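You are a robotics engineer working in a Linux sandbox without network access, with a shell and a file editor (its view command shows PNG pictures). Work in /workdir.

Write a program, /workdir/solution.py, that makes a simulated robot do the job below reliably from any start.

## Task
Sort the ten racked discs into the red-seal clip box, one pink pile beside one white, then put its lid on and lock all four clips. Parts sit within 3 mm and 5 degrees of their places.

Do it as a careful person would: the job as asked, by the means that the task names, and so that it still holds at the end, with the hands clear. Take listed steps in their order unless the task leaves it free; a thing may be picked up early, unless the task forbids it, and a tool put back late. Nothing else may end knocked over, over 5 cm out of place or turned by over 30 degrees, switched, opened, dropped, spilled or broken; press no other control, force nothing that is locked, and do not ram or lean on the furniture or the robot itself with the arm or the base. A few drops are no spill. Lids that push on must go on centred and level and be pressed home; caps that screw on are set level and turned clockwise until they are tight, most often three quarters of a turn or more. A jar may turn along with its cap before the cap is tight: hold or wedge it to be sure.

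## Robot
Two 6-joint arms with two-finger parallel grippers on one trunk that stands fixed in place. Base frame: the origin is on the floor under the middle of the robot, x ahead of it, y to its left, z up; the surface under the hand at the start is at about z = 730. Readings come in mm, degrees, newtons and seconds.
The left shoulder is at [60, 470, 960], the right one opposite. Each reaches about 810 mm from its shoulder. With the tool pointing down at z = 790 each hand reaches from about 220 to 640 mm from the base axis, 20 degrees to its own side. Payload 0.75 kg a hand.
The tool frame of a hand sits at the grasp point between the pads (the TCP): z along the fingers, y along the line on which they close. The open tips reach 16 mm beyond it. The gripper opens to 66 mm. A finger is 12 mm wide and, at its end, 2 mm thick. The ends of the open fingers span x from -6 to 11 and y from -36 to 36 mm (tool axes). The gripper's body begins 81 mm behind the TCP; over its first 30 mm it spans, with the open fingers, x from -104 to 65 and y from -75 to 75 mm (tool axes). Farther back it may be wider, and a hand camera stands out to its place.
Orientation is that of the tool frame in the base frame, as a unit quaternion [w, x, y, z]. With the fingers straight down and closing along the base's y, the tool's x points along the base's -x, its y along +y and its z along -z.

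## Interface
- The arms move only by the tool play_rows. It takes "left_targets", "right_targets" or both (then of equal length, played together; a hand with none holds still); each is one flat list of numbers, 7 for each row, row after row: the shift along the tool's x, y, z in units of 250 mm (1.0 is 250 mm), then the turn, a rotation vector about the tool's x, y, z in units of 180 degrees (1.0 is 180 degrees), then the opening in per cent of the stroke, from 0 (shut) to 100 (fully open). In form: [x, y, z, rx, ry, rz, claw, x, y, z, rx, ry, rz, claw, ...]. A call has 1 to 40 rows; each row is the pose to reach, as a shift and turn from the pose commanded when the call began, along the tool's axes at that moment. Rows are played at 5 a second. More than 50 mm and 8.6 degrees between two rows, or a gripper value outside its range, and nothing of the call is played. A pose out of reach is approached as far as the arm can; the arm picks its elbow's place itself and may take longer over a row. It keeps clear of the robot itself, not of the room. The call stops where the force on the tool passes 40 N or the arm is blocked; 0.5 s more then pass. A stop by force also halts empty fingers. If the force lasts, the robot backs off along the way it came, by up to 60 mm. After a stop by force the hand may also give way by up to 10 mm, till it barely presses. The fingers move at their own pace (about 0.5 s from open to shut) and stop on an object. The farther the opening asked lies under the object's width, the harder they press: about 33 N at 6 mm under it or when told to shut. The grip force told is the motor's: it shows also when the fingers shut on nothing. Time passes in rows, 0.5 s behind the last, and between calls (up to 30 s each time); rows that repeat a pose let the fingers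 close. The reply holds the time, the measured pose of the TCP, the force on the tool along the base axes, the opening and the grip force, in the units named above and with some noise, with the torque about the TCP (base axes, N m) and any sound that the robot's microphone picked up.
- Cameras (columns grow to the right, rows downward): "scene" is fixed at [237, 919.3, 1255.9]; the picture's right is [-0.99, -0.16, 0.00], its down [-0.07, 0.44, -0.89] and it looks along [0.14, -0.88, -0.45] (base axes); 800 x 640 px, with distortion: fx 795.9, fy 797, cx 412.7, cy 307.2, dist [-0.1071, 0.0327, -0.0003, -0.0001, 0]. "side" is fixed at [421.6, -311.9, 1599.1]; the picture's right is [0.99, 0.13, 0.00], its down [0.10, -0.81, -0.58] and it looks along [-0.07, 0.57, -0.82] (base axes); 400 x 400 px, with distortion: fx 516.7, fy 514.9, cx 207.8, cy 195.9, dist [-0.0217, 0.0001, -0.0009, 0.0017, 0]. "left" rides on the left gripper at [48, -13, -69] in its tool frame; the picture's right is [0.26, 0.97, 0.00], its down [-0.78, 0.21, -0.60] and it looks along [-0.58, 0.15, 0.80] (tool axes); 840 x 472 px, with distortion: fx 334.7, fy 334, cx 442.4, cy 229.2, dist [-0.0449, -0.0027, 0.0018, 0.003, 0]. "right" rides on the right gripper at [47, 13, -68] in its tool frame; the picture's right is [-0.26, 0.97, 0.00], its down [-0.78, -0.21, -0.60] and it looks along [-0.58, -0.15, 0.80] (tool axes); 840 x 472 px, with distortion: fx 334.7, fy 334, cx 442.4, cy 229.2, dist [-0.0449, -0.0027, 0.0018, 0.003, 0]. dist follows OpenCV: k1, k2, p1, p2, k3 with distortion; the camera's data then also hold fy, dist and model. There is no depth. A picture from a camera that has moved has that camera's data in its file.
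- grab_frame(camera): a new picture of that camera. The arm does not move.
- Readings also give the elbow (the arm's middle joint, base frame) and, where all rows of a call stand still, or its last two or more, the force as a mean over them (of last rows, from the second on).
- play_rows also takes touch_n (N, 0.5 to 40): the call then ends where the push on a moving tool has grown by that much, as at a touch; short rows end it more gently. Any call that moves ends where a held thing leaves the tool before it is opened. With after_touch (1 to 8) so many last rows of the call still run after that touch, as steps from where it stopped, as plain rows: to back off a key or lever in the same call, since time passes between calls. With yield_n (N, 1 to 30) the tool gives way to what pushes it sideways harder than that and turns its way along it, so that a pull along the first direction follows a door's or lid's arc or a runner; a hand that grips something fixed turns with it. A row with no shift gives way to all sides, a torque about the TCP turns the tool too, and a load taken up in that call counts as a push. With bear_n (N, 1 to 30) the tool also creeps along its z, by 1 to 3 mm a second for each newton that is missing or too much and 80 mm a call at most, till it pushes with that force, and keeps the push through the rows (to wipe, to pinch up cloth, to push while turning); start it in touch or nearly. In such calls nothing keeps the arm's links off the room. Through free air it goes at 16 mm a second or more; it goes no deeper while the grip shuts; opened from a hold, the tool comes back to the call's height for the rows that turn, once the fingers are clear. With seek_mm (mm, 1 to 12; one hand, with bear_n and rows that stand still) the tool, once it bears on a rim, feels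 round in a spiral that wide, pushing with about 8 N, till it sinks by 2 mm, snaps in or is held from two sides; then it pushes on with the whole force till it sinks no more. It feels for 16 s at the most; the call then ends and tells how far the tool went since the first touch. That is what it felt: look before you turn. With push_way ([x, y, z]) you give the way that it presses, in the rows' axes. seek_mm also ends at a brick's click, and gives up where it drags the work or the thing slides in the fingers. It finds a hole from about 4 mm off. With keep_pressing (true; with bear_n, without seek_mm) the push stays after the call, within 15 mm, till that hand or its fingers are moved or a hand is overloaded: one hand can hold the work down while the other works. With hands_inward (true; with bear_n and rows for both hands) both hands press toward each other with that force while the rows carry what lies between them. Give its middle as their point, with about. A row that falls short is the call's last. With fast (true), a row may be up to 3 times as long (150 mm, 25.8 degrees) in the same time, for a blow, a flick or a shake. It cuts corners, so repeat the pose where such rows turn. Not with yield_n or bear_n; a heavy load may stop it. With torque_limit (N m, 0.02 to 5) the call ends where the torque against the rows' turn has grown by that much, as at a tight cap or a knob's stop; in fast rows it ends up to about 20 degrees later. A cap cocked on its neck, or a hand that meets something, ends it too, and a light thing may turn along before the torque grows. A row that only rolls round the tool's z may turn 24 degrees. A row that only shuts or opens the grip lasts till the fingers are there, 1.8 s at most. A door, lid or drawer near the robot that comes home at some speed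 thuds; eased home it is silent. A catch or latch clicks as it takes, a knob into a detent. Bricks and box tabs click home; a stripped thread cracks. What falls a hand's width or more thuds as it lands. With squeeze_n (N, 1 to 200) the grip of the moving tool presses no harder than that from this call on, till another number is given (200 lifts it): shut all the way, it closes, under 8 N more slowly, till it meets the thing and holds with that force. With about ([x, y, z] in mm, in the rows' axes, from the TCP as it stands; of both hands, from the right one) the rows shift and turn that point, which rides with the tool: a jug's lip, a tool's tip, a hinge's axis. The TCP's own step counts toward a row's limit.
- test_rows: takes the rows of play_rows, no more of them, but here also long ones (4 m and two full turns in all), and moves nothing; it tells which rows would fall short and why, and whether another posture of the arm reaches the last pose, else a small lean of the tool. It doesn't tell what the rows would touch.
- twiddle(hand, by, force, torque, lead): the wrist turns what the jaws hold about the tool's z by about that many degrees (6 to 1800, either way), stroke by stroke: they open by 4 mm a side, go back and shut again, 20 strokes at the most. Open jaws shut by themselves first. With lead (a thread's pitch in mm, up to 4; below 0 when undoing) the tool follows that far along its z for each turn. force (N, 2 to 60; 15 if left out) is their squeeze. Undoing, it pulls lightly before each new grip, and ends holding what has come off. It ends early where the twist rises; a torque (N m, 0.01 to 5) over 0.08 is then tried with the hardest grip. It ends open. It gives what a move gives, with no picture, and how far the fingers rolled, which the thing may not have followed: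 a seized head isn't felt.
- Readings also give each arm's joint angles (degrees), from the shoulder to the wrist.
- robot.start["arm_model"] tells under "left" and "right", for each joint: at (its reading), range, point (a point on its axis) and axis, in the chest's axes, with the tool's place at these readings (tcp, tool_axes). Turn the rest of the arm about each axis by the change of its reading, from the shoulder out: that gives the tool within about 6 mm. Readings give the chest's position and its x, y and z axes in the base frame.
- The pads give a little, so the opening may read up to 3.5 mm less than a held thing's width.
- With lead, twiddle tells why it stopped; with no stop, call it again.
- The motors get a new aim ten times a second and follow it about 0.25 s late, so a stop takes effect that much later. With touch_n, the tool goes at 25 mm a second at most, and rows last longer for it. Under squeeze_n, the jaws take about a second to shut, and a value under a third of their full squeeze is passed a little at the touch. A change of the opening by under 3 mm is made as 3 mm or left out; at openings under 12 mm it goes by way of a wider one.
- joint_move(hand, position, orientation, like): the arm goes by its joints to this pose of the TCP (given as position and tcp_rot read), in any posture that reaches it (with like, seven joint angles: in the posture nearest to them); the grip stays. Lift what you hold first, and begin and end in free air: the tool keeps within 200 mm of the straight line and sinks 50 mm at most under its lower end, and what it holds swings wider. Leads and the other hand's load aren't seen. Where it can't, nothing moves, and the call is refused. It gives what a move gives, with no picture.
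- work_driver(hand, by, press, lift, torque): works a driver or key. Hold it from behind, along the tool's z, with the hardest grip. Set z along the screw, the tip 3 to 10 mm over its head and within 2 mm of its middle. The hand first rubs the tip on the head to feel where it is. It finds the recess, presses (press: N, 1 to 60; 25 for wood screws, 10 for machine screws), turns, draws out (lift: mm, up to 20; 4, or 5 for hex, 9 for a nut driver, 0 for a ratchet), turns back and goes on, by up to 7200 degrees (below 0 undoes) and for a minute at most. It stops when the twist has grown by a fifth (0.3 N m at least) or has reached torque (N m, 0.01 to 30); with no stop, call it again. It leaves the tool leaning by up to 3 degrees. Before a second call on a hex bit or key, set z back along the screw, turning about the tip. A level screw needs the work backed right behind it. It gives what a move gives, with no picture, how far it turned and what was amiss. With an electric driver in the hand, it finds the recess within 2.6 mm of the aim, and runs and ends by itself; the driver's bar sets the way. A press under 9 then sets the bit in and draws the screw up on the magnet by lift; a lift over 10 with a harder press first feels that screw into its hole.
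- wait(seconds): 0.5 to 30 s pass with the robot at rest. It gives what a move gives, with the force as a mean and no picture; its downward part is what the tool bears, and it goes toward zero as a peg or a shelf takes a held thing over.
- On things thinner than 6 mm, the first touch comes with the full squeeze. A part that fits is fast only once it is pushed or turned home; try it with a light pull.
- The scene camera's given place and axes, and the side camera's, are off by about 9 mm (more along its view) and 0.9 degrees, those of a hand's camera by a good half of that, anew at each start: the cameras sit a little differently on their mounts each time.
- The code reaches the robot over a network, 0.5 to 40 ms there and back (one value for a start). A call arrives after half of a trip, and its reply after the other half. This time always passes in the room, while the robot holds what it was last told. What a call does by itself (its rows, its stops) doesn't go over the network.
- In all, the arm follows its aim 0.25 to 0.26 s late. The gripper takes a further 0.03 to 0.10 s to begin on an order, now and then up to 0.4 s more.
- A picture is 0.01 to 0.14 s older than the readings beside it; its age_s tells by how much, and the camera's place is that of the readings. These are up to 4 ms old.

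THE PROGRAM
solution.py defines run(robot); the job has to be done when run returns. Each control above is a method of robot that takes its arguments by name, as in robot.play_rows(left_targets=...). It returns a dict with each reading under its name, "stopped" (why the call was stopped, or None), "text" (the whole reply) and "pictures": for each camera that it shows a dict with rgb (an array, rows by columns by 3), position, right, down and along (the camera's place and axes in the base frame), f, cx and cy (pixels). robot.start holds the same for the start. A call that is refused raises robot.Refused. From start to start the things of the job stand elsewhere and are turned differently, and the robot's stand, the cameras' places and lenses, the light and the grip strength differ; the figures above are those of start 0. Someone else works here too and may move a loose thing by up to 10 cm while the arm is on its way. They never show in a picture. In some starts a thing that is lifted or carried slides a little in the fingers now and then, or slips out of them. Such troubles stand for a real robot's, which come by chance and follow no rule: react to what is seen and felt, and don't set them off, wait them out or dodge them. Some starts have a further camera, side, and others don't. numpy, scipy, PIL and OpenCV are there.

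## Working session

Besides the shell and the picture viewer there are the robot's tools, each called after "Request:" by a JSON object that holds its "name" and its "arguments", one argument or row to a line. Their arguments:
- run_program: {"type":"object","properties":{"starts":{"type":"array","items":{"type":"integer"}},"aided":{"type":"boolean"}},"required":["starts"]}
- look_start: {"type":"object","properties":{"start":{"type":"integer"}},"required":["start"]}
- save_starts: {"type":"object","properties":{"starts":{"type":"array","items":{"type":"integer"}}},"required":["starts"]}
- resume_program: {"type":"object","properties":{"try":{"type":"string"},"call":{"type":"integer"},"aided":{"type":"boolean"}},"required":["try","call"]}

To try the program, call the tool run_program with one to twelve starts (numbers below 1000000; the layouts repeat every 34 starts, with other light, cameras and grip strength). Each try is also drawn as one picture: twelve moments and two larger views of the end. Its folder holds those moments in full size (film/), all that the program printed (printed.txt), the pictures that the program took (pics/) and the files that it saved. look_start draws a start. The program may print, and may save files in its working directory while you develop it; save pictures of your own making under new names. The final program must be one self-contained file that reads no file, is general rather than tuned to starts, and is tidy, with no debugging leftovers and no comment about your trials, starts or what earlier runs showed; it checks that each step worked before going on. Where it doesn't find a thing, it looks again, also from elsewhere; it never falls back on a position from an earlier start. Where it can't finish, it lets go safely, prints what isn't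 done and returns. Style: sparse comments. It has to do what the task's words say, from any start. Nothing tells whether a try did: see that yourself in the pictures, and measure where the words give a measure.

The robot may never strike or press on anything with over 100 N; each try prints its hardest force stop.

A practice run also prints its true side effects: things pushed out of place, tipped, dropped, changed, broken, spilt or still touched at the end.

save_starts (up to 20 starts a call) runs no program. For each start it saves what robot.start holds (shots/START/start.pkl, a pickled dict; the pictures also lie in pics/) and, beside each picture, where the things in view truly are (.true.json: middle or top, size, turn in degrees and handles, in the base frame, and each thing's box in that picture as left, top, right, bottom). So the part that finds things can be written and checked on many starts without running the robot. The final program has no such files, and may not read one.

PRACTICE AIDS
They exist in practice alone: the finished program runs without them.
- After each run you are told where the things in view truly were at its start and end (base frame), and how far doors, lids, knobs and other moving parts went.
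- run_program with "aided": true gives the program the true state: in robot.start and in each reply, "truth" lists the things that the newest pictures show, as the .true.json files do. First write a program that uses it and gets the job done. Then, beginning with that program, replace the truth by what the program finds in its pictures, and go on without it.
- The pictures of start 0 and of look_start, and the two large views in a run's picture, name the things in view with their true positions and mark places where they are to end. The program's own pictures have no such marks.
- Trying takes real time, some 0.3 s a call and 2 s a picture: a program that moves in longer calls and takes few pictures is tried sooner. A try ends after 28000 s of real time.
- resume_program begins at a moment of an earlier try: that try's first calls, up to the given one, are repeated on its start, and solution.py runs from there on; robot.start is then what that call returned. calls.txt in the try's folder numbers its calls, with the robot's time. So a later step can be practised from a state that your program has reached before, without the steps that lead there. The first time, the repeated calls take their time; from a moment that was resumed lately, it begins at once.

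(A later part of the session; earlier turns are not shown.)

Request:
{"name": "run_program", "arguments": {
  "starts": [0,8,14],
  "aided": true
}}

```text
start 0: the program ran to its end; ended at 468 s after 357 calls; force stops 0; side effects: none; picture: runs/017_start0/film.png
truly, at the start (base frame, mm): red-seal clip box middle [394.0, 158.0, 760.0], turned -133.0 degrees; greeting disc middle [428.0, 398.0, 775.0], turned -115.0 degrees; greeting disc middle [461.0, 383.0, 775.0], turned -115.0 degrees; greeting disc middle [494.0, 368.0, 775.0], turned -115.0 degrees; greeting disc middle [526.0, 353.0, 775.0], turned -115.0 degrees; greeting disc middle [559.0, 338.0, 775.0], turned -115.0 degrees; greeting disc middle [327.0, -4.0, 775.0], turned -90.0 degrees; greeting disc middle [363.0, -4.0, 775.0], turned -90.0 degrees; greeting disc middle [399.0, -4.0, 775.0], turned -90.0 degrees; greeting disc middle [435.0, -5.0, 775.0], turned -90.0 degrees; greeting disc middle [471.0, -5.0, 775.0], turned -90.0 degrees; red-seal lid middle [564.0, 180.0, 776.0], turned -96.0 degrees; disc rack middle [399.0, -4.0, 744.0], turned -90.0 degrees; disc rack middle [494.0, 368.0, 744.0], turned -115.0 degrees; red lid one-dot clip middle [554.0, 88.0, 780.0], turned to 0.0 degrees (shut 90.0, open 0.0); red lid four-dot clip middle [500.0, 187.0, 780.0], turned to 0.0 degrees (shut 90.0, open 0.0)
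truly, at the end (base frame, mm): red-seal clip box middle [394.0, 159.0, 760.0], turned -133.0 degrees; greeting disc middle [419.0, 185.0, 733.0], turned 144.0 degrees; greeting disc middle [369.0, 133.0, 736.0], turned 130.0 degrees; greeting disc middle [417.0, 187.0, 734.0], turned 145.0 degrees; greeting disc middle [418.0, 186.0, 736.0], turned 145.0 degrees; greeting disc middle [371.0, 132.0, 737.0], turned -7.0 degrees; greeting disc middle [370.0, 132.0, 733.0], turned -36.0 degrees; greeting disc middle [419.0, 185.0, 737.0], turned -37.0 degrees; greeting disc middle [371.0, 132.0, 735.0], turned -48.0 degrees; greeting disc middle [418.0, 185.0, 739.0], turned -31.0 degrees; greeting disc middle [418.0, 186.0, 740.0], turned -32.0 degrees; red-seal lid middle [564.0, 180.0, 776.0], turned -96.0 degrees; red lid four-dot clip middle [500.0, 187.0, 780.0], turned to 0.0 degrees (shut 90.0, open 0.0); red lid one-dot clip middle [554.0, 88.0, 780.0], turned to 0.0 degrees (shut 90.0, open 0.0); lid block middle [564.0, 180.0, 752.0], turned -96.0 degrees; red lid three-dot clip middle [574.0, 272.0, 780.0], turned to 0.0 degrees (shut 90.0, open 0.0)
truly, parts that move: red lid one-dot clip turns from 90 (shut) to 0 (open) degrees: 0 at the start, 0 to 0 on the way, 0 at the end; red lid four-dot clip turns from 90 (shut) to 0 (open) degrees: 0 at the start, 0 to 0 on the way, 0 at the end; red lid three-dot clip turns from 90 (shut) to 0 (open) degrees: 0 at the start, 0 to 0 on the way, 0 at the end

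start 8: the program ran to its end; ended at 281 s after 161 calls; force stops 0; side effects: greeting pink is still touched; picture: runs/017_start8/film.png
truly, at the start (base frame, mm): red-seal clip box middle [321.0, 18.0, 760.0], turned -43.0 degrees; greeting disc middle [241.0, 186.0, 775.0], turned -80.0 degrees; greeting disc middle [276.0, 193.0, 775.0], turned -80.0 degrees; greeting disc middle [312.0, 199.0, 775.0], turned -80.0 degrees; greeting disc middle [347.0, 206.0, 775.0], turned -80.0 degrees; greeting disc middle [383.0, 212.0, 775.0], turned -80.0 degrees; greeting disc middle [303.0, -140.0, 775.0], turned -113.0 degrees; greeting disc middle [336.0, -154.0, 775.0], turned -113.0 degrees; greeting disc middle [369.0, -168.0, 775.0], turned -113.0 degrees; greeting disc middle [402.0, -182.0, 775.0], turned -113.0 degrees; greeting disc middle [435.0, -197.0, 775.0], turned -113.0 degrees; red-seal lid middle [507.0, 30.0, 776.0], turned -94.0 degrees; disc rack middle [369.0, -168.0, 744.0], turned -113.0 degrees; red lid one-dot clip middle [500.0, -62.0, 780.0], turned to 0.0 degrees (shut 90.0, open 0.0); red lid four-dot clip middle [442.0, 35.0, 780.0], turned to 0.0 degrees (shut 90.0, open 0.0); lid block middle [507.0, 30.0, 752.0], turned -94.0 degrees
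truly, at the end (base frame, mm): red-seal clip box middle [353.0, 26.0, 760.0], turned -64.0 degrees; greeting disc middle [241.0, 186.0, 775.0], turned -80.0 degrees; greeting disc middle [276.0, 193.0, 775.0], turned -80.0 degrees; greeting disc middle [312.0, 199.0, 775.0], turned -80.0 degrees; greeting disc middle [347.0, 206.0, 775.0], turned -80.0 degrees; greeting disc middle [383.0, 212.0, 775.0], turned -80.0 degrees; greeting disc middle [299.0, -122.0, 775.0], turned -115.0 degrees; greeting disc middle [331.0, -137.0, 775.0], turned -115.0 degrees; greeting disc middle [364.0, -152.0, 775.0], turned -115.0 degrees; greeting disc middle [338.0, 69.0, 764.0], turned -148.0 degrees; greeting disc middle [430.0, -182.0, 775.0], turned -115.0 degrees; red-seal lid middle [507.0, 30.0, 776.0], turned -94.0 degrees; red lid four-dot clip middle [442.0, 35.0, 780.0], turned to 0.0 degrees (shut 90.0, open 0.0); disc rack middle [312.0, 199.0, 744.0], turned -80.0 degrees; lid block middle [507.0, 30.0, 752.0], turned -94.0 degrees; red lid three-dot clip middle [514.0, 122.0, 780.0], turned to 0.0 degrees (shut 90.0, open 0.0)
truly, parts that move: red lid one-dot clip turns from 90 (shut) to 0 (open) degrees: 0 at the start, 0 to 0 on the way, 0 at the end; red lid four-dot clip turns from 90 (shut) to 0 (open) degrees: 0 at the start, 0 to 0 on the way, 0 at the end; red lid three-dot clip turns from 90 (shut) to 0 (open) degrees: 0 at the start, 0 to 0 on the way, 0 at the end
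Trying again: a straight move is out of the arm's reach
Trying again: a straight move is out of the arm's reach
Trying again: the disc was lost from sight

start 14: the program ran to its end; ended at 955 s after 663 calls; force stops 0; side effects: none; picture: runs/017_start14/film.png
truly, at the start (base frame, mm): red-seal clip box middle [324.0, 28.0, 760.0], turned 53.0 degrees; greeting disc middle [350.0, 302.0, 775.0], turned -118.0 degrees; greeting disc middle [381.0, 285.0, 775.0], turned -118.0 degrees; greeting disc middle [413.0, 268.0, 775.0], turned -118.0 degrees; greeting disc middle [445.0, 252.0, 775.0], turned -118.0 degrees; greeting disc middle [477.0, 235.0, 775.0], turned -118.0 degrees; greeting disc middle [253.0, -128.0, 775.0], turned -97.0 degrees; greeting disc middle [289.0, -133.0, 775.0], turned -97.0 degrees; greeting disc middle [325.0, -138.0, 775.0], turned -97.0 degrees; greeting disc middle [360.0, -142.0, 775.0], turned -97.0 degrees; greeting disc middle [396.0, -147.0, 775.0], turned -97.0 degrees; red-seal lid middle [514.0, 71.0, 776.0], turned -91.0 degrees; disc rack middle [325.0, -138.0, 744.0], turned -97.0 degrees; red lid one-dot clip middle [513.0, -22.0, 780.0], turned to 0.0 degrees (shut 90.0, open 0.0); red lid four-dot clip middle [449.0, 72.0, 780.0], turned to 0.0 degrees (shut 90.0, open 0.0); red lid three-dot clip middle [515.0, 163.0, 780.0], turned to 0.0 degrees (shut 90.0, open 0.0)
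truly, at the end (base frame, mm): red-seal clip box middle [325.0, 29.0, 760.0], turned 53.0 degrees; greeting disc middle [346.0, 58.0, 736.0], turned 150.0 degrees; greeting disc middle [304.0, 0.0, 733.0], turned -30.0 degrees; greeting disc middle [347.0, 57.0, 735.0], turned 150.0 degrees; greeting disc middle [347.0, 58.0, 733.0], turned 150.0 degrees; greeting disc middle [303.0, 1.0, 735.0], turned 136.0 degrees; greeting disc middle [304.0, 1.0, 736.0], turned -50.0 degrees; greeting disc middle [345.0, 59.0, 737.0], turned -15.0 degrees; greeting disc middle [304.0, 0.0, 737.0], turned -75.0 degrees; greeting disc middle [360.0, -142.0, 775.0], turned -97.0 degrees; greeting disc middle [395.0, -146.0, 775.0], turned -97.0 degrees; red-seal lid middle [514.0, 71.0, 776.0], turned -91.0 degrees; red lid four-dot clip middle [449.0, 72.0, 780.0], turned to 0.0 degrees (shut 90.0, open 0.0); red lid one-dot clip middle [513.0, -22.0, 780.0], turned to 0.0 degrees (shut 90.0, open 0.0); disc rack middle [324.0, -137.0, 744.0], turned -97.0 degrees; lid block middle [514.0, 71.0, 752.0], turned -91.0 degrees
truly, parts that move: red lid one-dot clip turns from 90 (shut) to 0 (open) degrees: 0 at the start, 0 to 0 on the way, 0 at the end; red lid four-dot clip turns from 90 (shut) to 0 (open) degrees: 0 at the start, 0 to 0 on the way, 0 at the end; red lid three-dot clip turns from 90 (shut) to 0 (open) degrees: 0 at the start, 0 to 0 on the way, 0 at the end
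Trying again: the disc was lost from sight
Trying again: the rack is not where it was
Trying again: the disc was lost from sight
```

```bash
cd /workdir; for R in runs/017_*; do echo $R; grep -E "TROUBLE|Error" $R/log.txt; grep -E "true piles" $R/log.txt | tail -1; done
```

```text
runs/017_start0
  true piles [-36.1  -0.9   3. ] [-35.4  -1.6   5. ] [-36.1   0.6   6. ] [-35.4  -1.6   7. ] [36.1 -0.6  3. ] [36.2  2.3  4. ] [36.1  0.9  6. ] [36.1 -0.6  7. ] [35.4  0.2  9. ] [36.1  0.9 10. ]
runs/017_start14
TROUBLE the disc was lost from sight
TROUBLE the rack is not where it was
TROUBLE the disc was lost from sight
TROUBLE the disc was lost from sight
  true piles [-35.8  -0.7   3. ] [-35.6   0.7   5. ] [-35.   -0.1   6. ] [-35.8  -0.7   7. ] [36.4 -0.1  3. ] [35.6 -0.7  5. ] [35.8  0.7  6. ] [36.   2.1  7. ]
runs/017_start8
TROUBLE a straight move is out of the arm's reach
TROUBLE a straight move is out of the arm's reach
TROUBLE the disc was lost from sight
TROUBLE the disc was lost from sight
  true piles [-26.4  10.6 162. ]T86
```

```bash
cd /workdir; ls; ls dev dev/src; wc -l dev/src/*; cat dev/src/00_head.py dev/src/10_vision.py
```

```text
dev
pics
runs
shots
solution.py
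start0
dev:
a1.py
a10.py
a2.py
a3.py
a4.py
a5.py
a6.py
a7.py
a8.py
a9.py
aid.py
armerr.pkl
base0.py
discs.py
e1.py
e2.py
e3.py
e4.py
e5.py
e6.py
e7.py
finger.pkl
full.py
load.py
m.png
m1.png
mk.sh
mont.py
old
plot.py
rep.py
src
sub.py
summ.py
t1.py
t_plan.py
t_plan2.py
t_search.py
t_wall.py
tile.py
vis0.py

dev/src:
00_head.py
10_vision.py
20_arm.py
30_world.py
40_plan.py
50_robot.py
60_job.py
  113 dev/src/00_head.py
  290 dev/src/10_vision.py
  125 dev/src/20_arm.py
  294 dev/src/30_world.py
  138 dev/src/40_plan.py
  126 dev/src/50_robot.py
  348 dev/src/60_job.py
 1434 total
"""Sort the racked discs into the clip box, put its lid on and lock the clips.

Lengths are in mm, angles in degrees, poses are 4 x 4 matrices.
"""
import itertools

import cv2
import numpy as np
from scipy.linalg import block_diag
from scipy.ndimage import maximum_filter1d
from scipy.spatial import ConvexHull
from scipy.spatial.transform import Rotation

inv, norm = np.linalg.inv, np.linalg.norm
X, Y, Z = np.eye(3)
SIDES = ("left", "right")
TABLE = 730.0
BENCH_EDGE, BENCH_TOP = 185.0, 835.0

DISC_R, DISC_T, DISC_PITCH = 35.0, 1.2, 1.5
SLOTS = (-72.0, -36.0, 0.0, 36.0, 72.0)
RACK = np.array([41.2, 90.3, 27.5])
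DISC_IN_RACK = 45.0
BOX = np.array([79.5, 52.0, 60.0])
BOX_FLOOR = 2.2
PILE_X = 35.3
# The lid's frame lies in the plane of its seal.
LID = np.array([82.5, 55.0])
LID_ON_BLOCK, LID_ON_BOX = 48.25, 63.6
BLOCK = np.array([45.0, 25.0, 45.0])
HINGE = np.array([83.0, 54.4])
FLAP_HALF, FLAP_LENGTH = (27.5, 45.0), 21.0


class Trouble(Exception):
    """A step could not be done."""


# ---------------------------------------------------------------- geometry

def turn(v):
    return Rotation.from_rotvec(np.radians(v)).as_matrix()


def rotvec(R):
    return Rotation.from_matrix(R[:3, :3]).as_rotvec(degrees=True)


def pose(R=np.eye(3), p=(0, 0, 0)):
    T = np.eye(4)
    T[:3, :3], T[:3, 3] = R, p
    return T


def shift(x, y, z):
    return pose(p=(x, y, z))


def spin(x, y, z):
    return pose(turn((x, y, z)))


def twist(v):
    return pose(turn(v[3:]), v[:3])


def untwist(T):
    return np.r_[T[:3, 3], rotvec(T)]


def apply(T, P):
    return np.asarray(P, float) @ T[:3, :3].T + T[:3, 3]


def unit(v):
    return v / (norm(v, axis=-1, keepdims=True) + 1e-12)


def heading(T):
    return np.degrees(np.arctan2(T[1, 0], T[0, 0]))


def level(x, y, z, yaw):
    return pose(turn((0, 0, yaw)), (x, y, z))


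def adjoint(T):
    """Turns a small motion of a frame into that of a frame which sits at T in it."""
    back, A = T[:3, :3].T, np.zeros((6, 6))
    A[:3, :3] = A[3:, 3:] = back
    A[:3, 3:] = back @ np.radians(np.cross(np.eye(3), T[:3, 3])).T
    return A


def blend(A, B, t):
    R = A[:3, :3] @ turn(t * rotvec(inv(A) @ B))
    return pose(R, A[:3, 3] + t * (B[:3, 3] - A[:3, 3]))


def gap(A, B):
    return norm(A[:3, 3] - B[:3, 3]), norm(rotvec(inv(A) @ B))


def grid(*axes):
    return np.stack(np.meshgrid(*axes, indexing="ij"), -1).reshape(-1, len(axes)).astype(float)


def circle(radius, count):
    a = np.radians((np.arange(count) + 0.5) * 360 / count)
    return radius * np.c_[np.cos(a), 0 * a, np.sin(a)]


DOWN = spin(0, 180, 0)


# ------------------------------------------------------------------ vision

SOFTNESS = {"light": 0.4, "red": 1.2, "wood": 1.0, "any": 0.4}


class View:
    """A picture with its lens, the channels that show the things, and a mask."""

    def __init__(self, name, picture):
        self.name = name
        self.focal = np.array([picture["f"], picture.get("fy", picture["f"])])
        self.centre = np.array([picture["cx"], picture["cy"]])
        self.dist = np.array(picture.get("dist", np.zeros(5)), float)
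        axes = np.array([picture["right"], picture["down"], picture["along"]]).T
        self.given = pose(Rotation.from_matrix(axes).as_matrix(), picture["position"])
        self.pose = self.given
        self.rgb = cv2.GaussianBlur(np.asarray(picture["rgb"], np.float32), (0, 0), 0.8)
        r, g, b = cv2.split(self.rgb)
        total = r + g + b + 30
        light = np.log(total)
        red = 2 * (r - g - np.maximum(g - b, 0)) / total
        wood = 3 * (g - b) / total
        self.channels = {"light": light, "red": red, "wood": wood,
                         "any": cv2.merge([0.7 * light, red, wood])}
        self.floor = {name: 0.012 + 2.5 * grain(self.channels[name]) for name in ("light", "red", "wood")}
        self.floor["any"] = 1.2 * self.floor["light"]
        self.clear = np.zeros(light.shape, np.uint8)
        self.clear[4:-4, 4:-4] = 1

    def project(self, P):
        """Pixels of points given in the camera's frame."""
        z = np.maximum(P[..., 2], 1)
        x, y = P[..., 0] / z, P[..., 1] / z
        r = np.minimum(x * x + y * y, 2.6 if self.name in SIDES else 0.8)
        k1, k2, p1, p2, k3 = self.dist
        g = 1 + r * (k1 + r * (k2 + r * k3))
        uv = np.stack([x * g + 2 * p1 * x * y + p2 * (r + 2 * x * x),
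                       y * g + p1 * (r + 2 * y * y) + 2 * p2 * x * y], -1)
        return np.where(P[..., 2:] > 5, uv * self.focal + self.centre, -1000)

    def pixels(self, P):
        return self.project(apply(inv(self.pose), P))

    def shows(self, uv):
        return sample(self.clear, uv, cv2.INTER_NEAREST, cv2.BORDER_CONSTANT) > 0

    def hide(self, P, margin=3):
        """Masks the convex hull of points given in the camera's frame."""
        P = P[P[:, 2] > 5]
        if len(P) > 2:
            hull = cv2.convexHull(np.clip(self.project(P), -4000, 4000).astype(np.int32))
            cv2.fillConvexPoly(self.clear, hull, 0)
            cv2.polylines(self.clear, [hull], True, 0, 2 * margin + 1)


def grain(image):
    image = cv2.blur(image, (1, 4))
    return 1.48 * float(np.median(abs(image[::3, 2:] - image[::3, :-2])))


def sample(image, uv, how=cv2.INTER_LINEAR, border=cv2.BORDER_REPLICATE):
    grid = uv.reshape(-1, uv.shape[-2], 2).astype(np.float32)
    out = cv2.remap(image, grid, None, how, borderMode=border)
    return out.reshape(uv.shape[:-1] + image.shape[2:])


class Edges:
    """Points on an outline, with tangents and directions to the brighter side."""

    def __init__(self, channel, points, tangents, inward):
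        self.channel = channel
        self.points, self.tangents, self.inward = points, tangents, inward

    def only(self, keep):
        return Edges(self.channel, self.points[keep], self.tangents[keep], self.inward[keep])

    def moved(self, T):
        R = T[:3, :3].T
        return Edges(self.channel, apply(T, self.points), self.tangents @ R, self.inward @ R)


class Match:
    """Edge strength across an outline, as seen with the thing at T in the camera's frame."""

    def __init__(self, view, edges, T, reach):
        seen = edges.moved(T)
        uv = view.project(seen.points)
        along = unit(view.project(seen.points + 0.1 * seen.tangents) - uv)
        normal = along[:, ::-1] * (-1, 1)
        normal *= np.sign(((view.project(seen.points + 0.1 * seen.inward) - uv) * normal).sum(1))[:, None]
        self.visible = view.shows(uv)
        self.offsets = np.arange(-reach, reach + 0.1, 0.5)
        scale = view.focal[0] / max(np.median(seen.points[:, 2]), 1)
        k = int(np.clip(round(2 * SOFTNESS[edges.channel] * scale), 2, 5))
        line = uv[:, None] + np.arange(-2 * reach - k, 2 * reach + k + 1)[:, None] * normal[:, None] / 2
        profile = sum(sample(view.channels[edges.channel], line + t * along[:, None])
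                      for t in (-1.5, 0, 1.5)) / 3
        step = (profile[:, 2 * k:] - profile[:, :-2 * k]) / view.floor[edges.channel]
        self.strength = (norm(step, axis=2) if step.ndim == 3 else step) * view.shows(line[:, k:-k])
        slope = np.stack([((view.project(seen.points + 0.01 * e) - uv) * normal).sum(1) / 0.01
                          for e in np.eye(3)], 1)
        own = slope @ T[:3, :3]
        self.by_camera = -np.c_[slope, np.radians(np.cross(seen.points, slope))]
        self.by_thing = np.c_[own, np.radians(np.cross(edges.points, own))]

        reach = max(reach, 2)
        i = (self.strength * np.exp(-0.5 * (self.offsets / reach) ** 2)).argmax(1)
        i = np.clip(i, 1, len(self.offsets) - 2)
        a, b, c = (self.strength[np.arange(len(i)), i + j] for j in (-1, 0, 1))
        self.error = self.offsets[i] + 0.5 * np.clip(0.5 * (a - c) / np.minimum(a - 2 * b + c, -1e-6), -1, 1)
        self.found = self.visible & (b >= a) & (b >= c) & (b > 1)
        self.weight = self.found * np.clip(b / 2.5, 0, 1) / (1 + (3 * self.error / reach) ** 2) ** 2
        self.good = self.found & (abs(self.error) < 0.7 + 0.25 * k)
        self.lengthwise = abs(edges.tangents[:, 0]) > 0.7
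        self.normal = normal


def settle(matches, prior, start=None, spread=0.0):
    """Fits a state with covariance prior to the edges that matches(state, reach) yields.

    matches gives (Match, Jacobian) pairs. Returns the state, its covariance and the last pairs.
    """
    n = len(prior)
    state = np.zeros(n) if start is None else start
    root = np.linalg.cholesky(prior + 1e-9 * np.eye(n))
    for reach in (6, 4, 3, 2, 2) if spread < 6 else (9, 6, 4, 3, 2, 2):
        pairs = matches(state, reach)
        J = np.vstack([j for _, j in pairs]) @ root
        w = np.concatenate([m.weight for m, _ in pairs])
        e = np.concatenate([m.error for m, _ in pairs])
        white = np.linalg.solve(root, state)
        cover = inv(np.eye(n) + J.T @ (J * w[:, None]))
        state = state + root @ cover @ (J.T @ (w * e) - white)
    return state, root @ cover @ root.T, matches(state, 2)


def gamble(matches, prior, state, rng, most=60):
    """Draws states from the prior and homes in on the one whose edges lie best on the picture's."""
    root = np.linalg.cholesky(prior + 1e-9 * np.eye(len(prior)))
    pairs = matches(state, 2)
    J = np.vstack([j[m.visible] for m, j in pairs]) @ root
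    if len(J) < 8:
        return state, 0.0
    _, size, axes = np.linalg.svd(J / np.sqrt(len(J)), full_matrices=False)
    spread = norm(size)
    if spread < 1.2:
        return state, spread
    reach = int(min(most, 4 * spread + 3))
    pairs = matches(state, reach)
    merit = np.clip(np.vstack([m.strength[m.visible] for m, _ in pairs]) / 3, 0, 1)
    thin = slice(None, None, max(1, len(J) // 200))
    merit, J = merit[thin], J[thin]
    axes, size = axes[size > 0.4], size[size > 0.4]
    J, home = J @ axes.T, axes @ np.linalg.solve(root, state)
    rows = np.arange(len(J))
    best, width = np.zeros((1, len(axes))), 1.3 * size
    for blur in (9, 5, 3, 1.5, 0.7):
        blur = min(blur, spread / 2)
        wide = maximum_filter1d(merit, int(2 * blur) * 2 + 1, axis=1)
        wide = np.pad(wide - wide.mean(1, keepdims=True), ((0, 0), (1, 1)))
        draws = best[rng.integers(len(best), size=4000 if spread > 6 else 800)]
        draws = np.vstack([best, draws + rng.normal(size=draws.shape) * width / size])
        index = np.clip(np.rint(2 * (draws @ J.T + reach)) + 1, 0, wide.shape[1] - 1).astype(int)
        score = wide[rows, index].sum(1) - 0.5 * ((draws + home) ** 2).sum(1)
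        best, width = draws[np.argsort(-score)[:25]], np.minimum(size, 0.6 * blur)
    return state + root @ axes.T @ best[0], spread


def agreement(pairs):
    """The share of the visible outline that lies on edges, and how many of its points do."""
    good = sum(int(m.good.sum()) for m, _ in pairs)
    return good / max(1, sum(int(m.visible.sum()) for m, _ in pairs)), good


# ---------------------------------------------------------------- outlines

def ring(hx, hy, radius):
    points, normals = [], []
    for k in range(4):
        a, b = (hx, hy) if k % 2 == 0 else (hy, hx)
        R = turn((0, 0, 90 * k))
        for t in np.linspace(-1, 1, 14 if k % 2 == 0 else 20):
            points.append(R @ (a, t * (b - radius - 2), 0))
            normals.append(R[:, 0])
        for t in (22.5, 45, 67.5):
            d = turn((0, 0, t))[:, 0]
            points.append(R @ ((a - radius, b - radius, 0) + radius * d))
            normals.append(R @ d)
    return np.array(points), np.array(normals)


def band(channel, outer, inner):
    """Outline of a bright band; each border is half length, half width, radius, top, bottom."""
    borders = [(*ring(*size[:3]), size[3], size[4], sign) for size, sign in ((outer, 1), (inner, -1))]

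    def outline(eye):
        parts = []
        for P, N, top, bottom, sign in borders:
            height = np.where(((eye - P) * N).sum(1) * sign > 0, bottom, top)
            parts.append((P + height[:, None] * Z, np.cross(Z, N), -sign * N))
        return Edges(channel, *map(np.vstack, zip(*parts)))
    return outline


def disc_outline(eye):
    """A disc lies in the xz plane of its frame."""
    out = circle(1, 60)
    P = DISC_R * out
    face = np.sign(eye[1]) * np.where(((eye - P) * out).sum(1) > 0, -1, 1)
    return Edges("any", P + face[:, None] * DISC_T / 2 * Y, np.cross(Y, out), -out)


def rack_outline(eye):
    parts = []
    for k in range(4):
        a, b = RACK[:2] if k % 2 == 0 else RACK[1::-1]
        out, along, _ = turn((0, 0, 90 * k)).T
        near = eye @ out > a
        t = np.linspace(-0.92, 0.92, 32 if k % 2 == 0 else 20)[:, None]
        parts.append((a * out + t * b * along + (0 if near else RACK[2]) * Z,
                      0 * t + along, 0 * t + (Z if near else -out)))
    return Edges("wood", *map(np.vstack, zip(*parts)))


OUTLINES = {"box": band("light", (79.5, 52.0, 12.2, 58.3, 56.5), (74.4, 46.9, 9.4, 60.4, 55.0)),
            "lid": band("red", (79.8, 52.4, 13.2, 0, 0), (73.4, 46.2, 9.2, 0.1, -0.2)),
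            "disc": disc_outline, "rack": rack_outline}


def crossing(T, axis, eye, P):
    """Where the sight lines from P to the eye cross a plane of the frame T, if they do."""
    eye, P = apply(inv(T), eye), apply(inv(T), P)
    t = P[:, axis] / (P[:, axis] - eye[axis] + 1e-9)
    between = (t > 0) & (t < 1) & (abs(P[:, axis]) > 3)
    return np.where(between[:, None], P + t[:, None] * (eye - P), 1e4)


def behind_disc(T, eye, P):
    return norm(crossing(T, 1, eye, P), axis=1) < DISC_R + 2


def behind_lid(T, eye, P):
    hit = abs(crossing(T, 2, eye, P)[:, :2])
    return ((hit < LID + 3).all(1) | (hit < (HINGE[0] + FLAP_LENGTH + 2, FLAP_HALF[0] + 2)).all(1)
            | (hit < (FLAP_HALF[1] + 2, HINGE[1] + FLAP_LENGTH + 2)).all(1))


# Three straight edges of the finger on the tool's +y side, with the jaws shut.
FINGER_LINES = (((8.06, 3.07, 14.83), (15.14, 18.25, -20.21), 14, (-0.7, -0.7, -0.3)),
                ((6.0, 0.04, 16.83), (0.0, 0.17, 16.75), 5, (0, 1, -0.3)),
                ((-3.71, 0.54, 11.86), (-23.95, 6.14, -44.22), 22, (0.6, 1, 0)))
FINGER_HULLS = (np.array([(x, y, z) for x in (-2.5, 8.5) for y, z in ((-0.5, 17.5), (2.5, 17.5))]
                         + [(x, y, -21) for x in (-17, 16) for y in (3, 19)]),
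                np.array([(x, y, z) for y in (4, 28) for x, z in
                          ((15, -21), (25, -33), (30, -44), (29, -54), (24, -62), (-30, -60), (-26, -46))]
                         + [(-17, 3, -21), (-17, 19, -21), (16, 3, -21), (16, 19, -21)], float))
TIP = np.array([2.9, 0.0, 16.6])


def finger_outline(opening):
    parts = []
    for (a, b, n, inward), sign in itertools.product(FINGER_LINES, (1, -1)):
        t, mirror = np.linspace(0, 1, n)[:, None], np.array([1, sign, 1])
        way = np.subtract(b, a)
        parts.append(((a + t * way + opening / 2 * Y) * mirror, 0 * t + unit(way) * mirror,
                      0 * t - np.multiply(inward, mirror)))
    return Edges("light", *map(np.vstack, zip(*parts)))


def fit_mount(shots, mount):
    """The hand camera's true pose on the tool, from (view, opening) pairs that show the fingers."""
    across, along = np.arange(-13, 13.1, 1.3), np.arange(-26, 26.1, 2.0)
    moves = np.stack(np.meshgrid(across, across, along), -1).reshape(-1, 3)
    score = 0
    for view, opening in shots:
        edges = finger_outline(opening)
        normal = Match(view, edges, inv(mount), 2).normal
        uv = view.project(apply(inv(mount), edges.points) - moves[:, None])
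        light = cv2.GaussianBlur(view.channels["light"], (0, 0), 2.5)
        score += np.clip(sample(light, uv + 4 * normal) - sample(light, uv - 4 * normal), -0.4, 0.4).mean(1)

    def matches(state, reach):
        found = [Match(v, finger_outline(o), inv(mount @ twist(state)), reach) for v, o in shots]
        return [(m, m.by_camera) for m in found]

    prior = np.diag(np.square([5, 5, 9, 0.5, 0.5, 0.5])) * 4
    state, _, pairs = settle(matches, prior, np.r_[moves[score.argmax()], 0, 0, 0], 9)
    return mount @ twist(state), agreement(pairs)[0]
```

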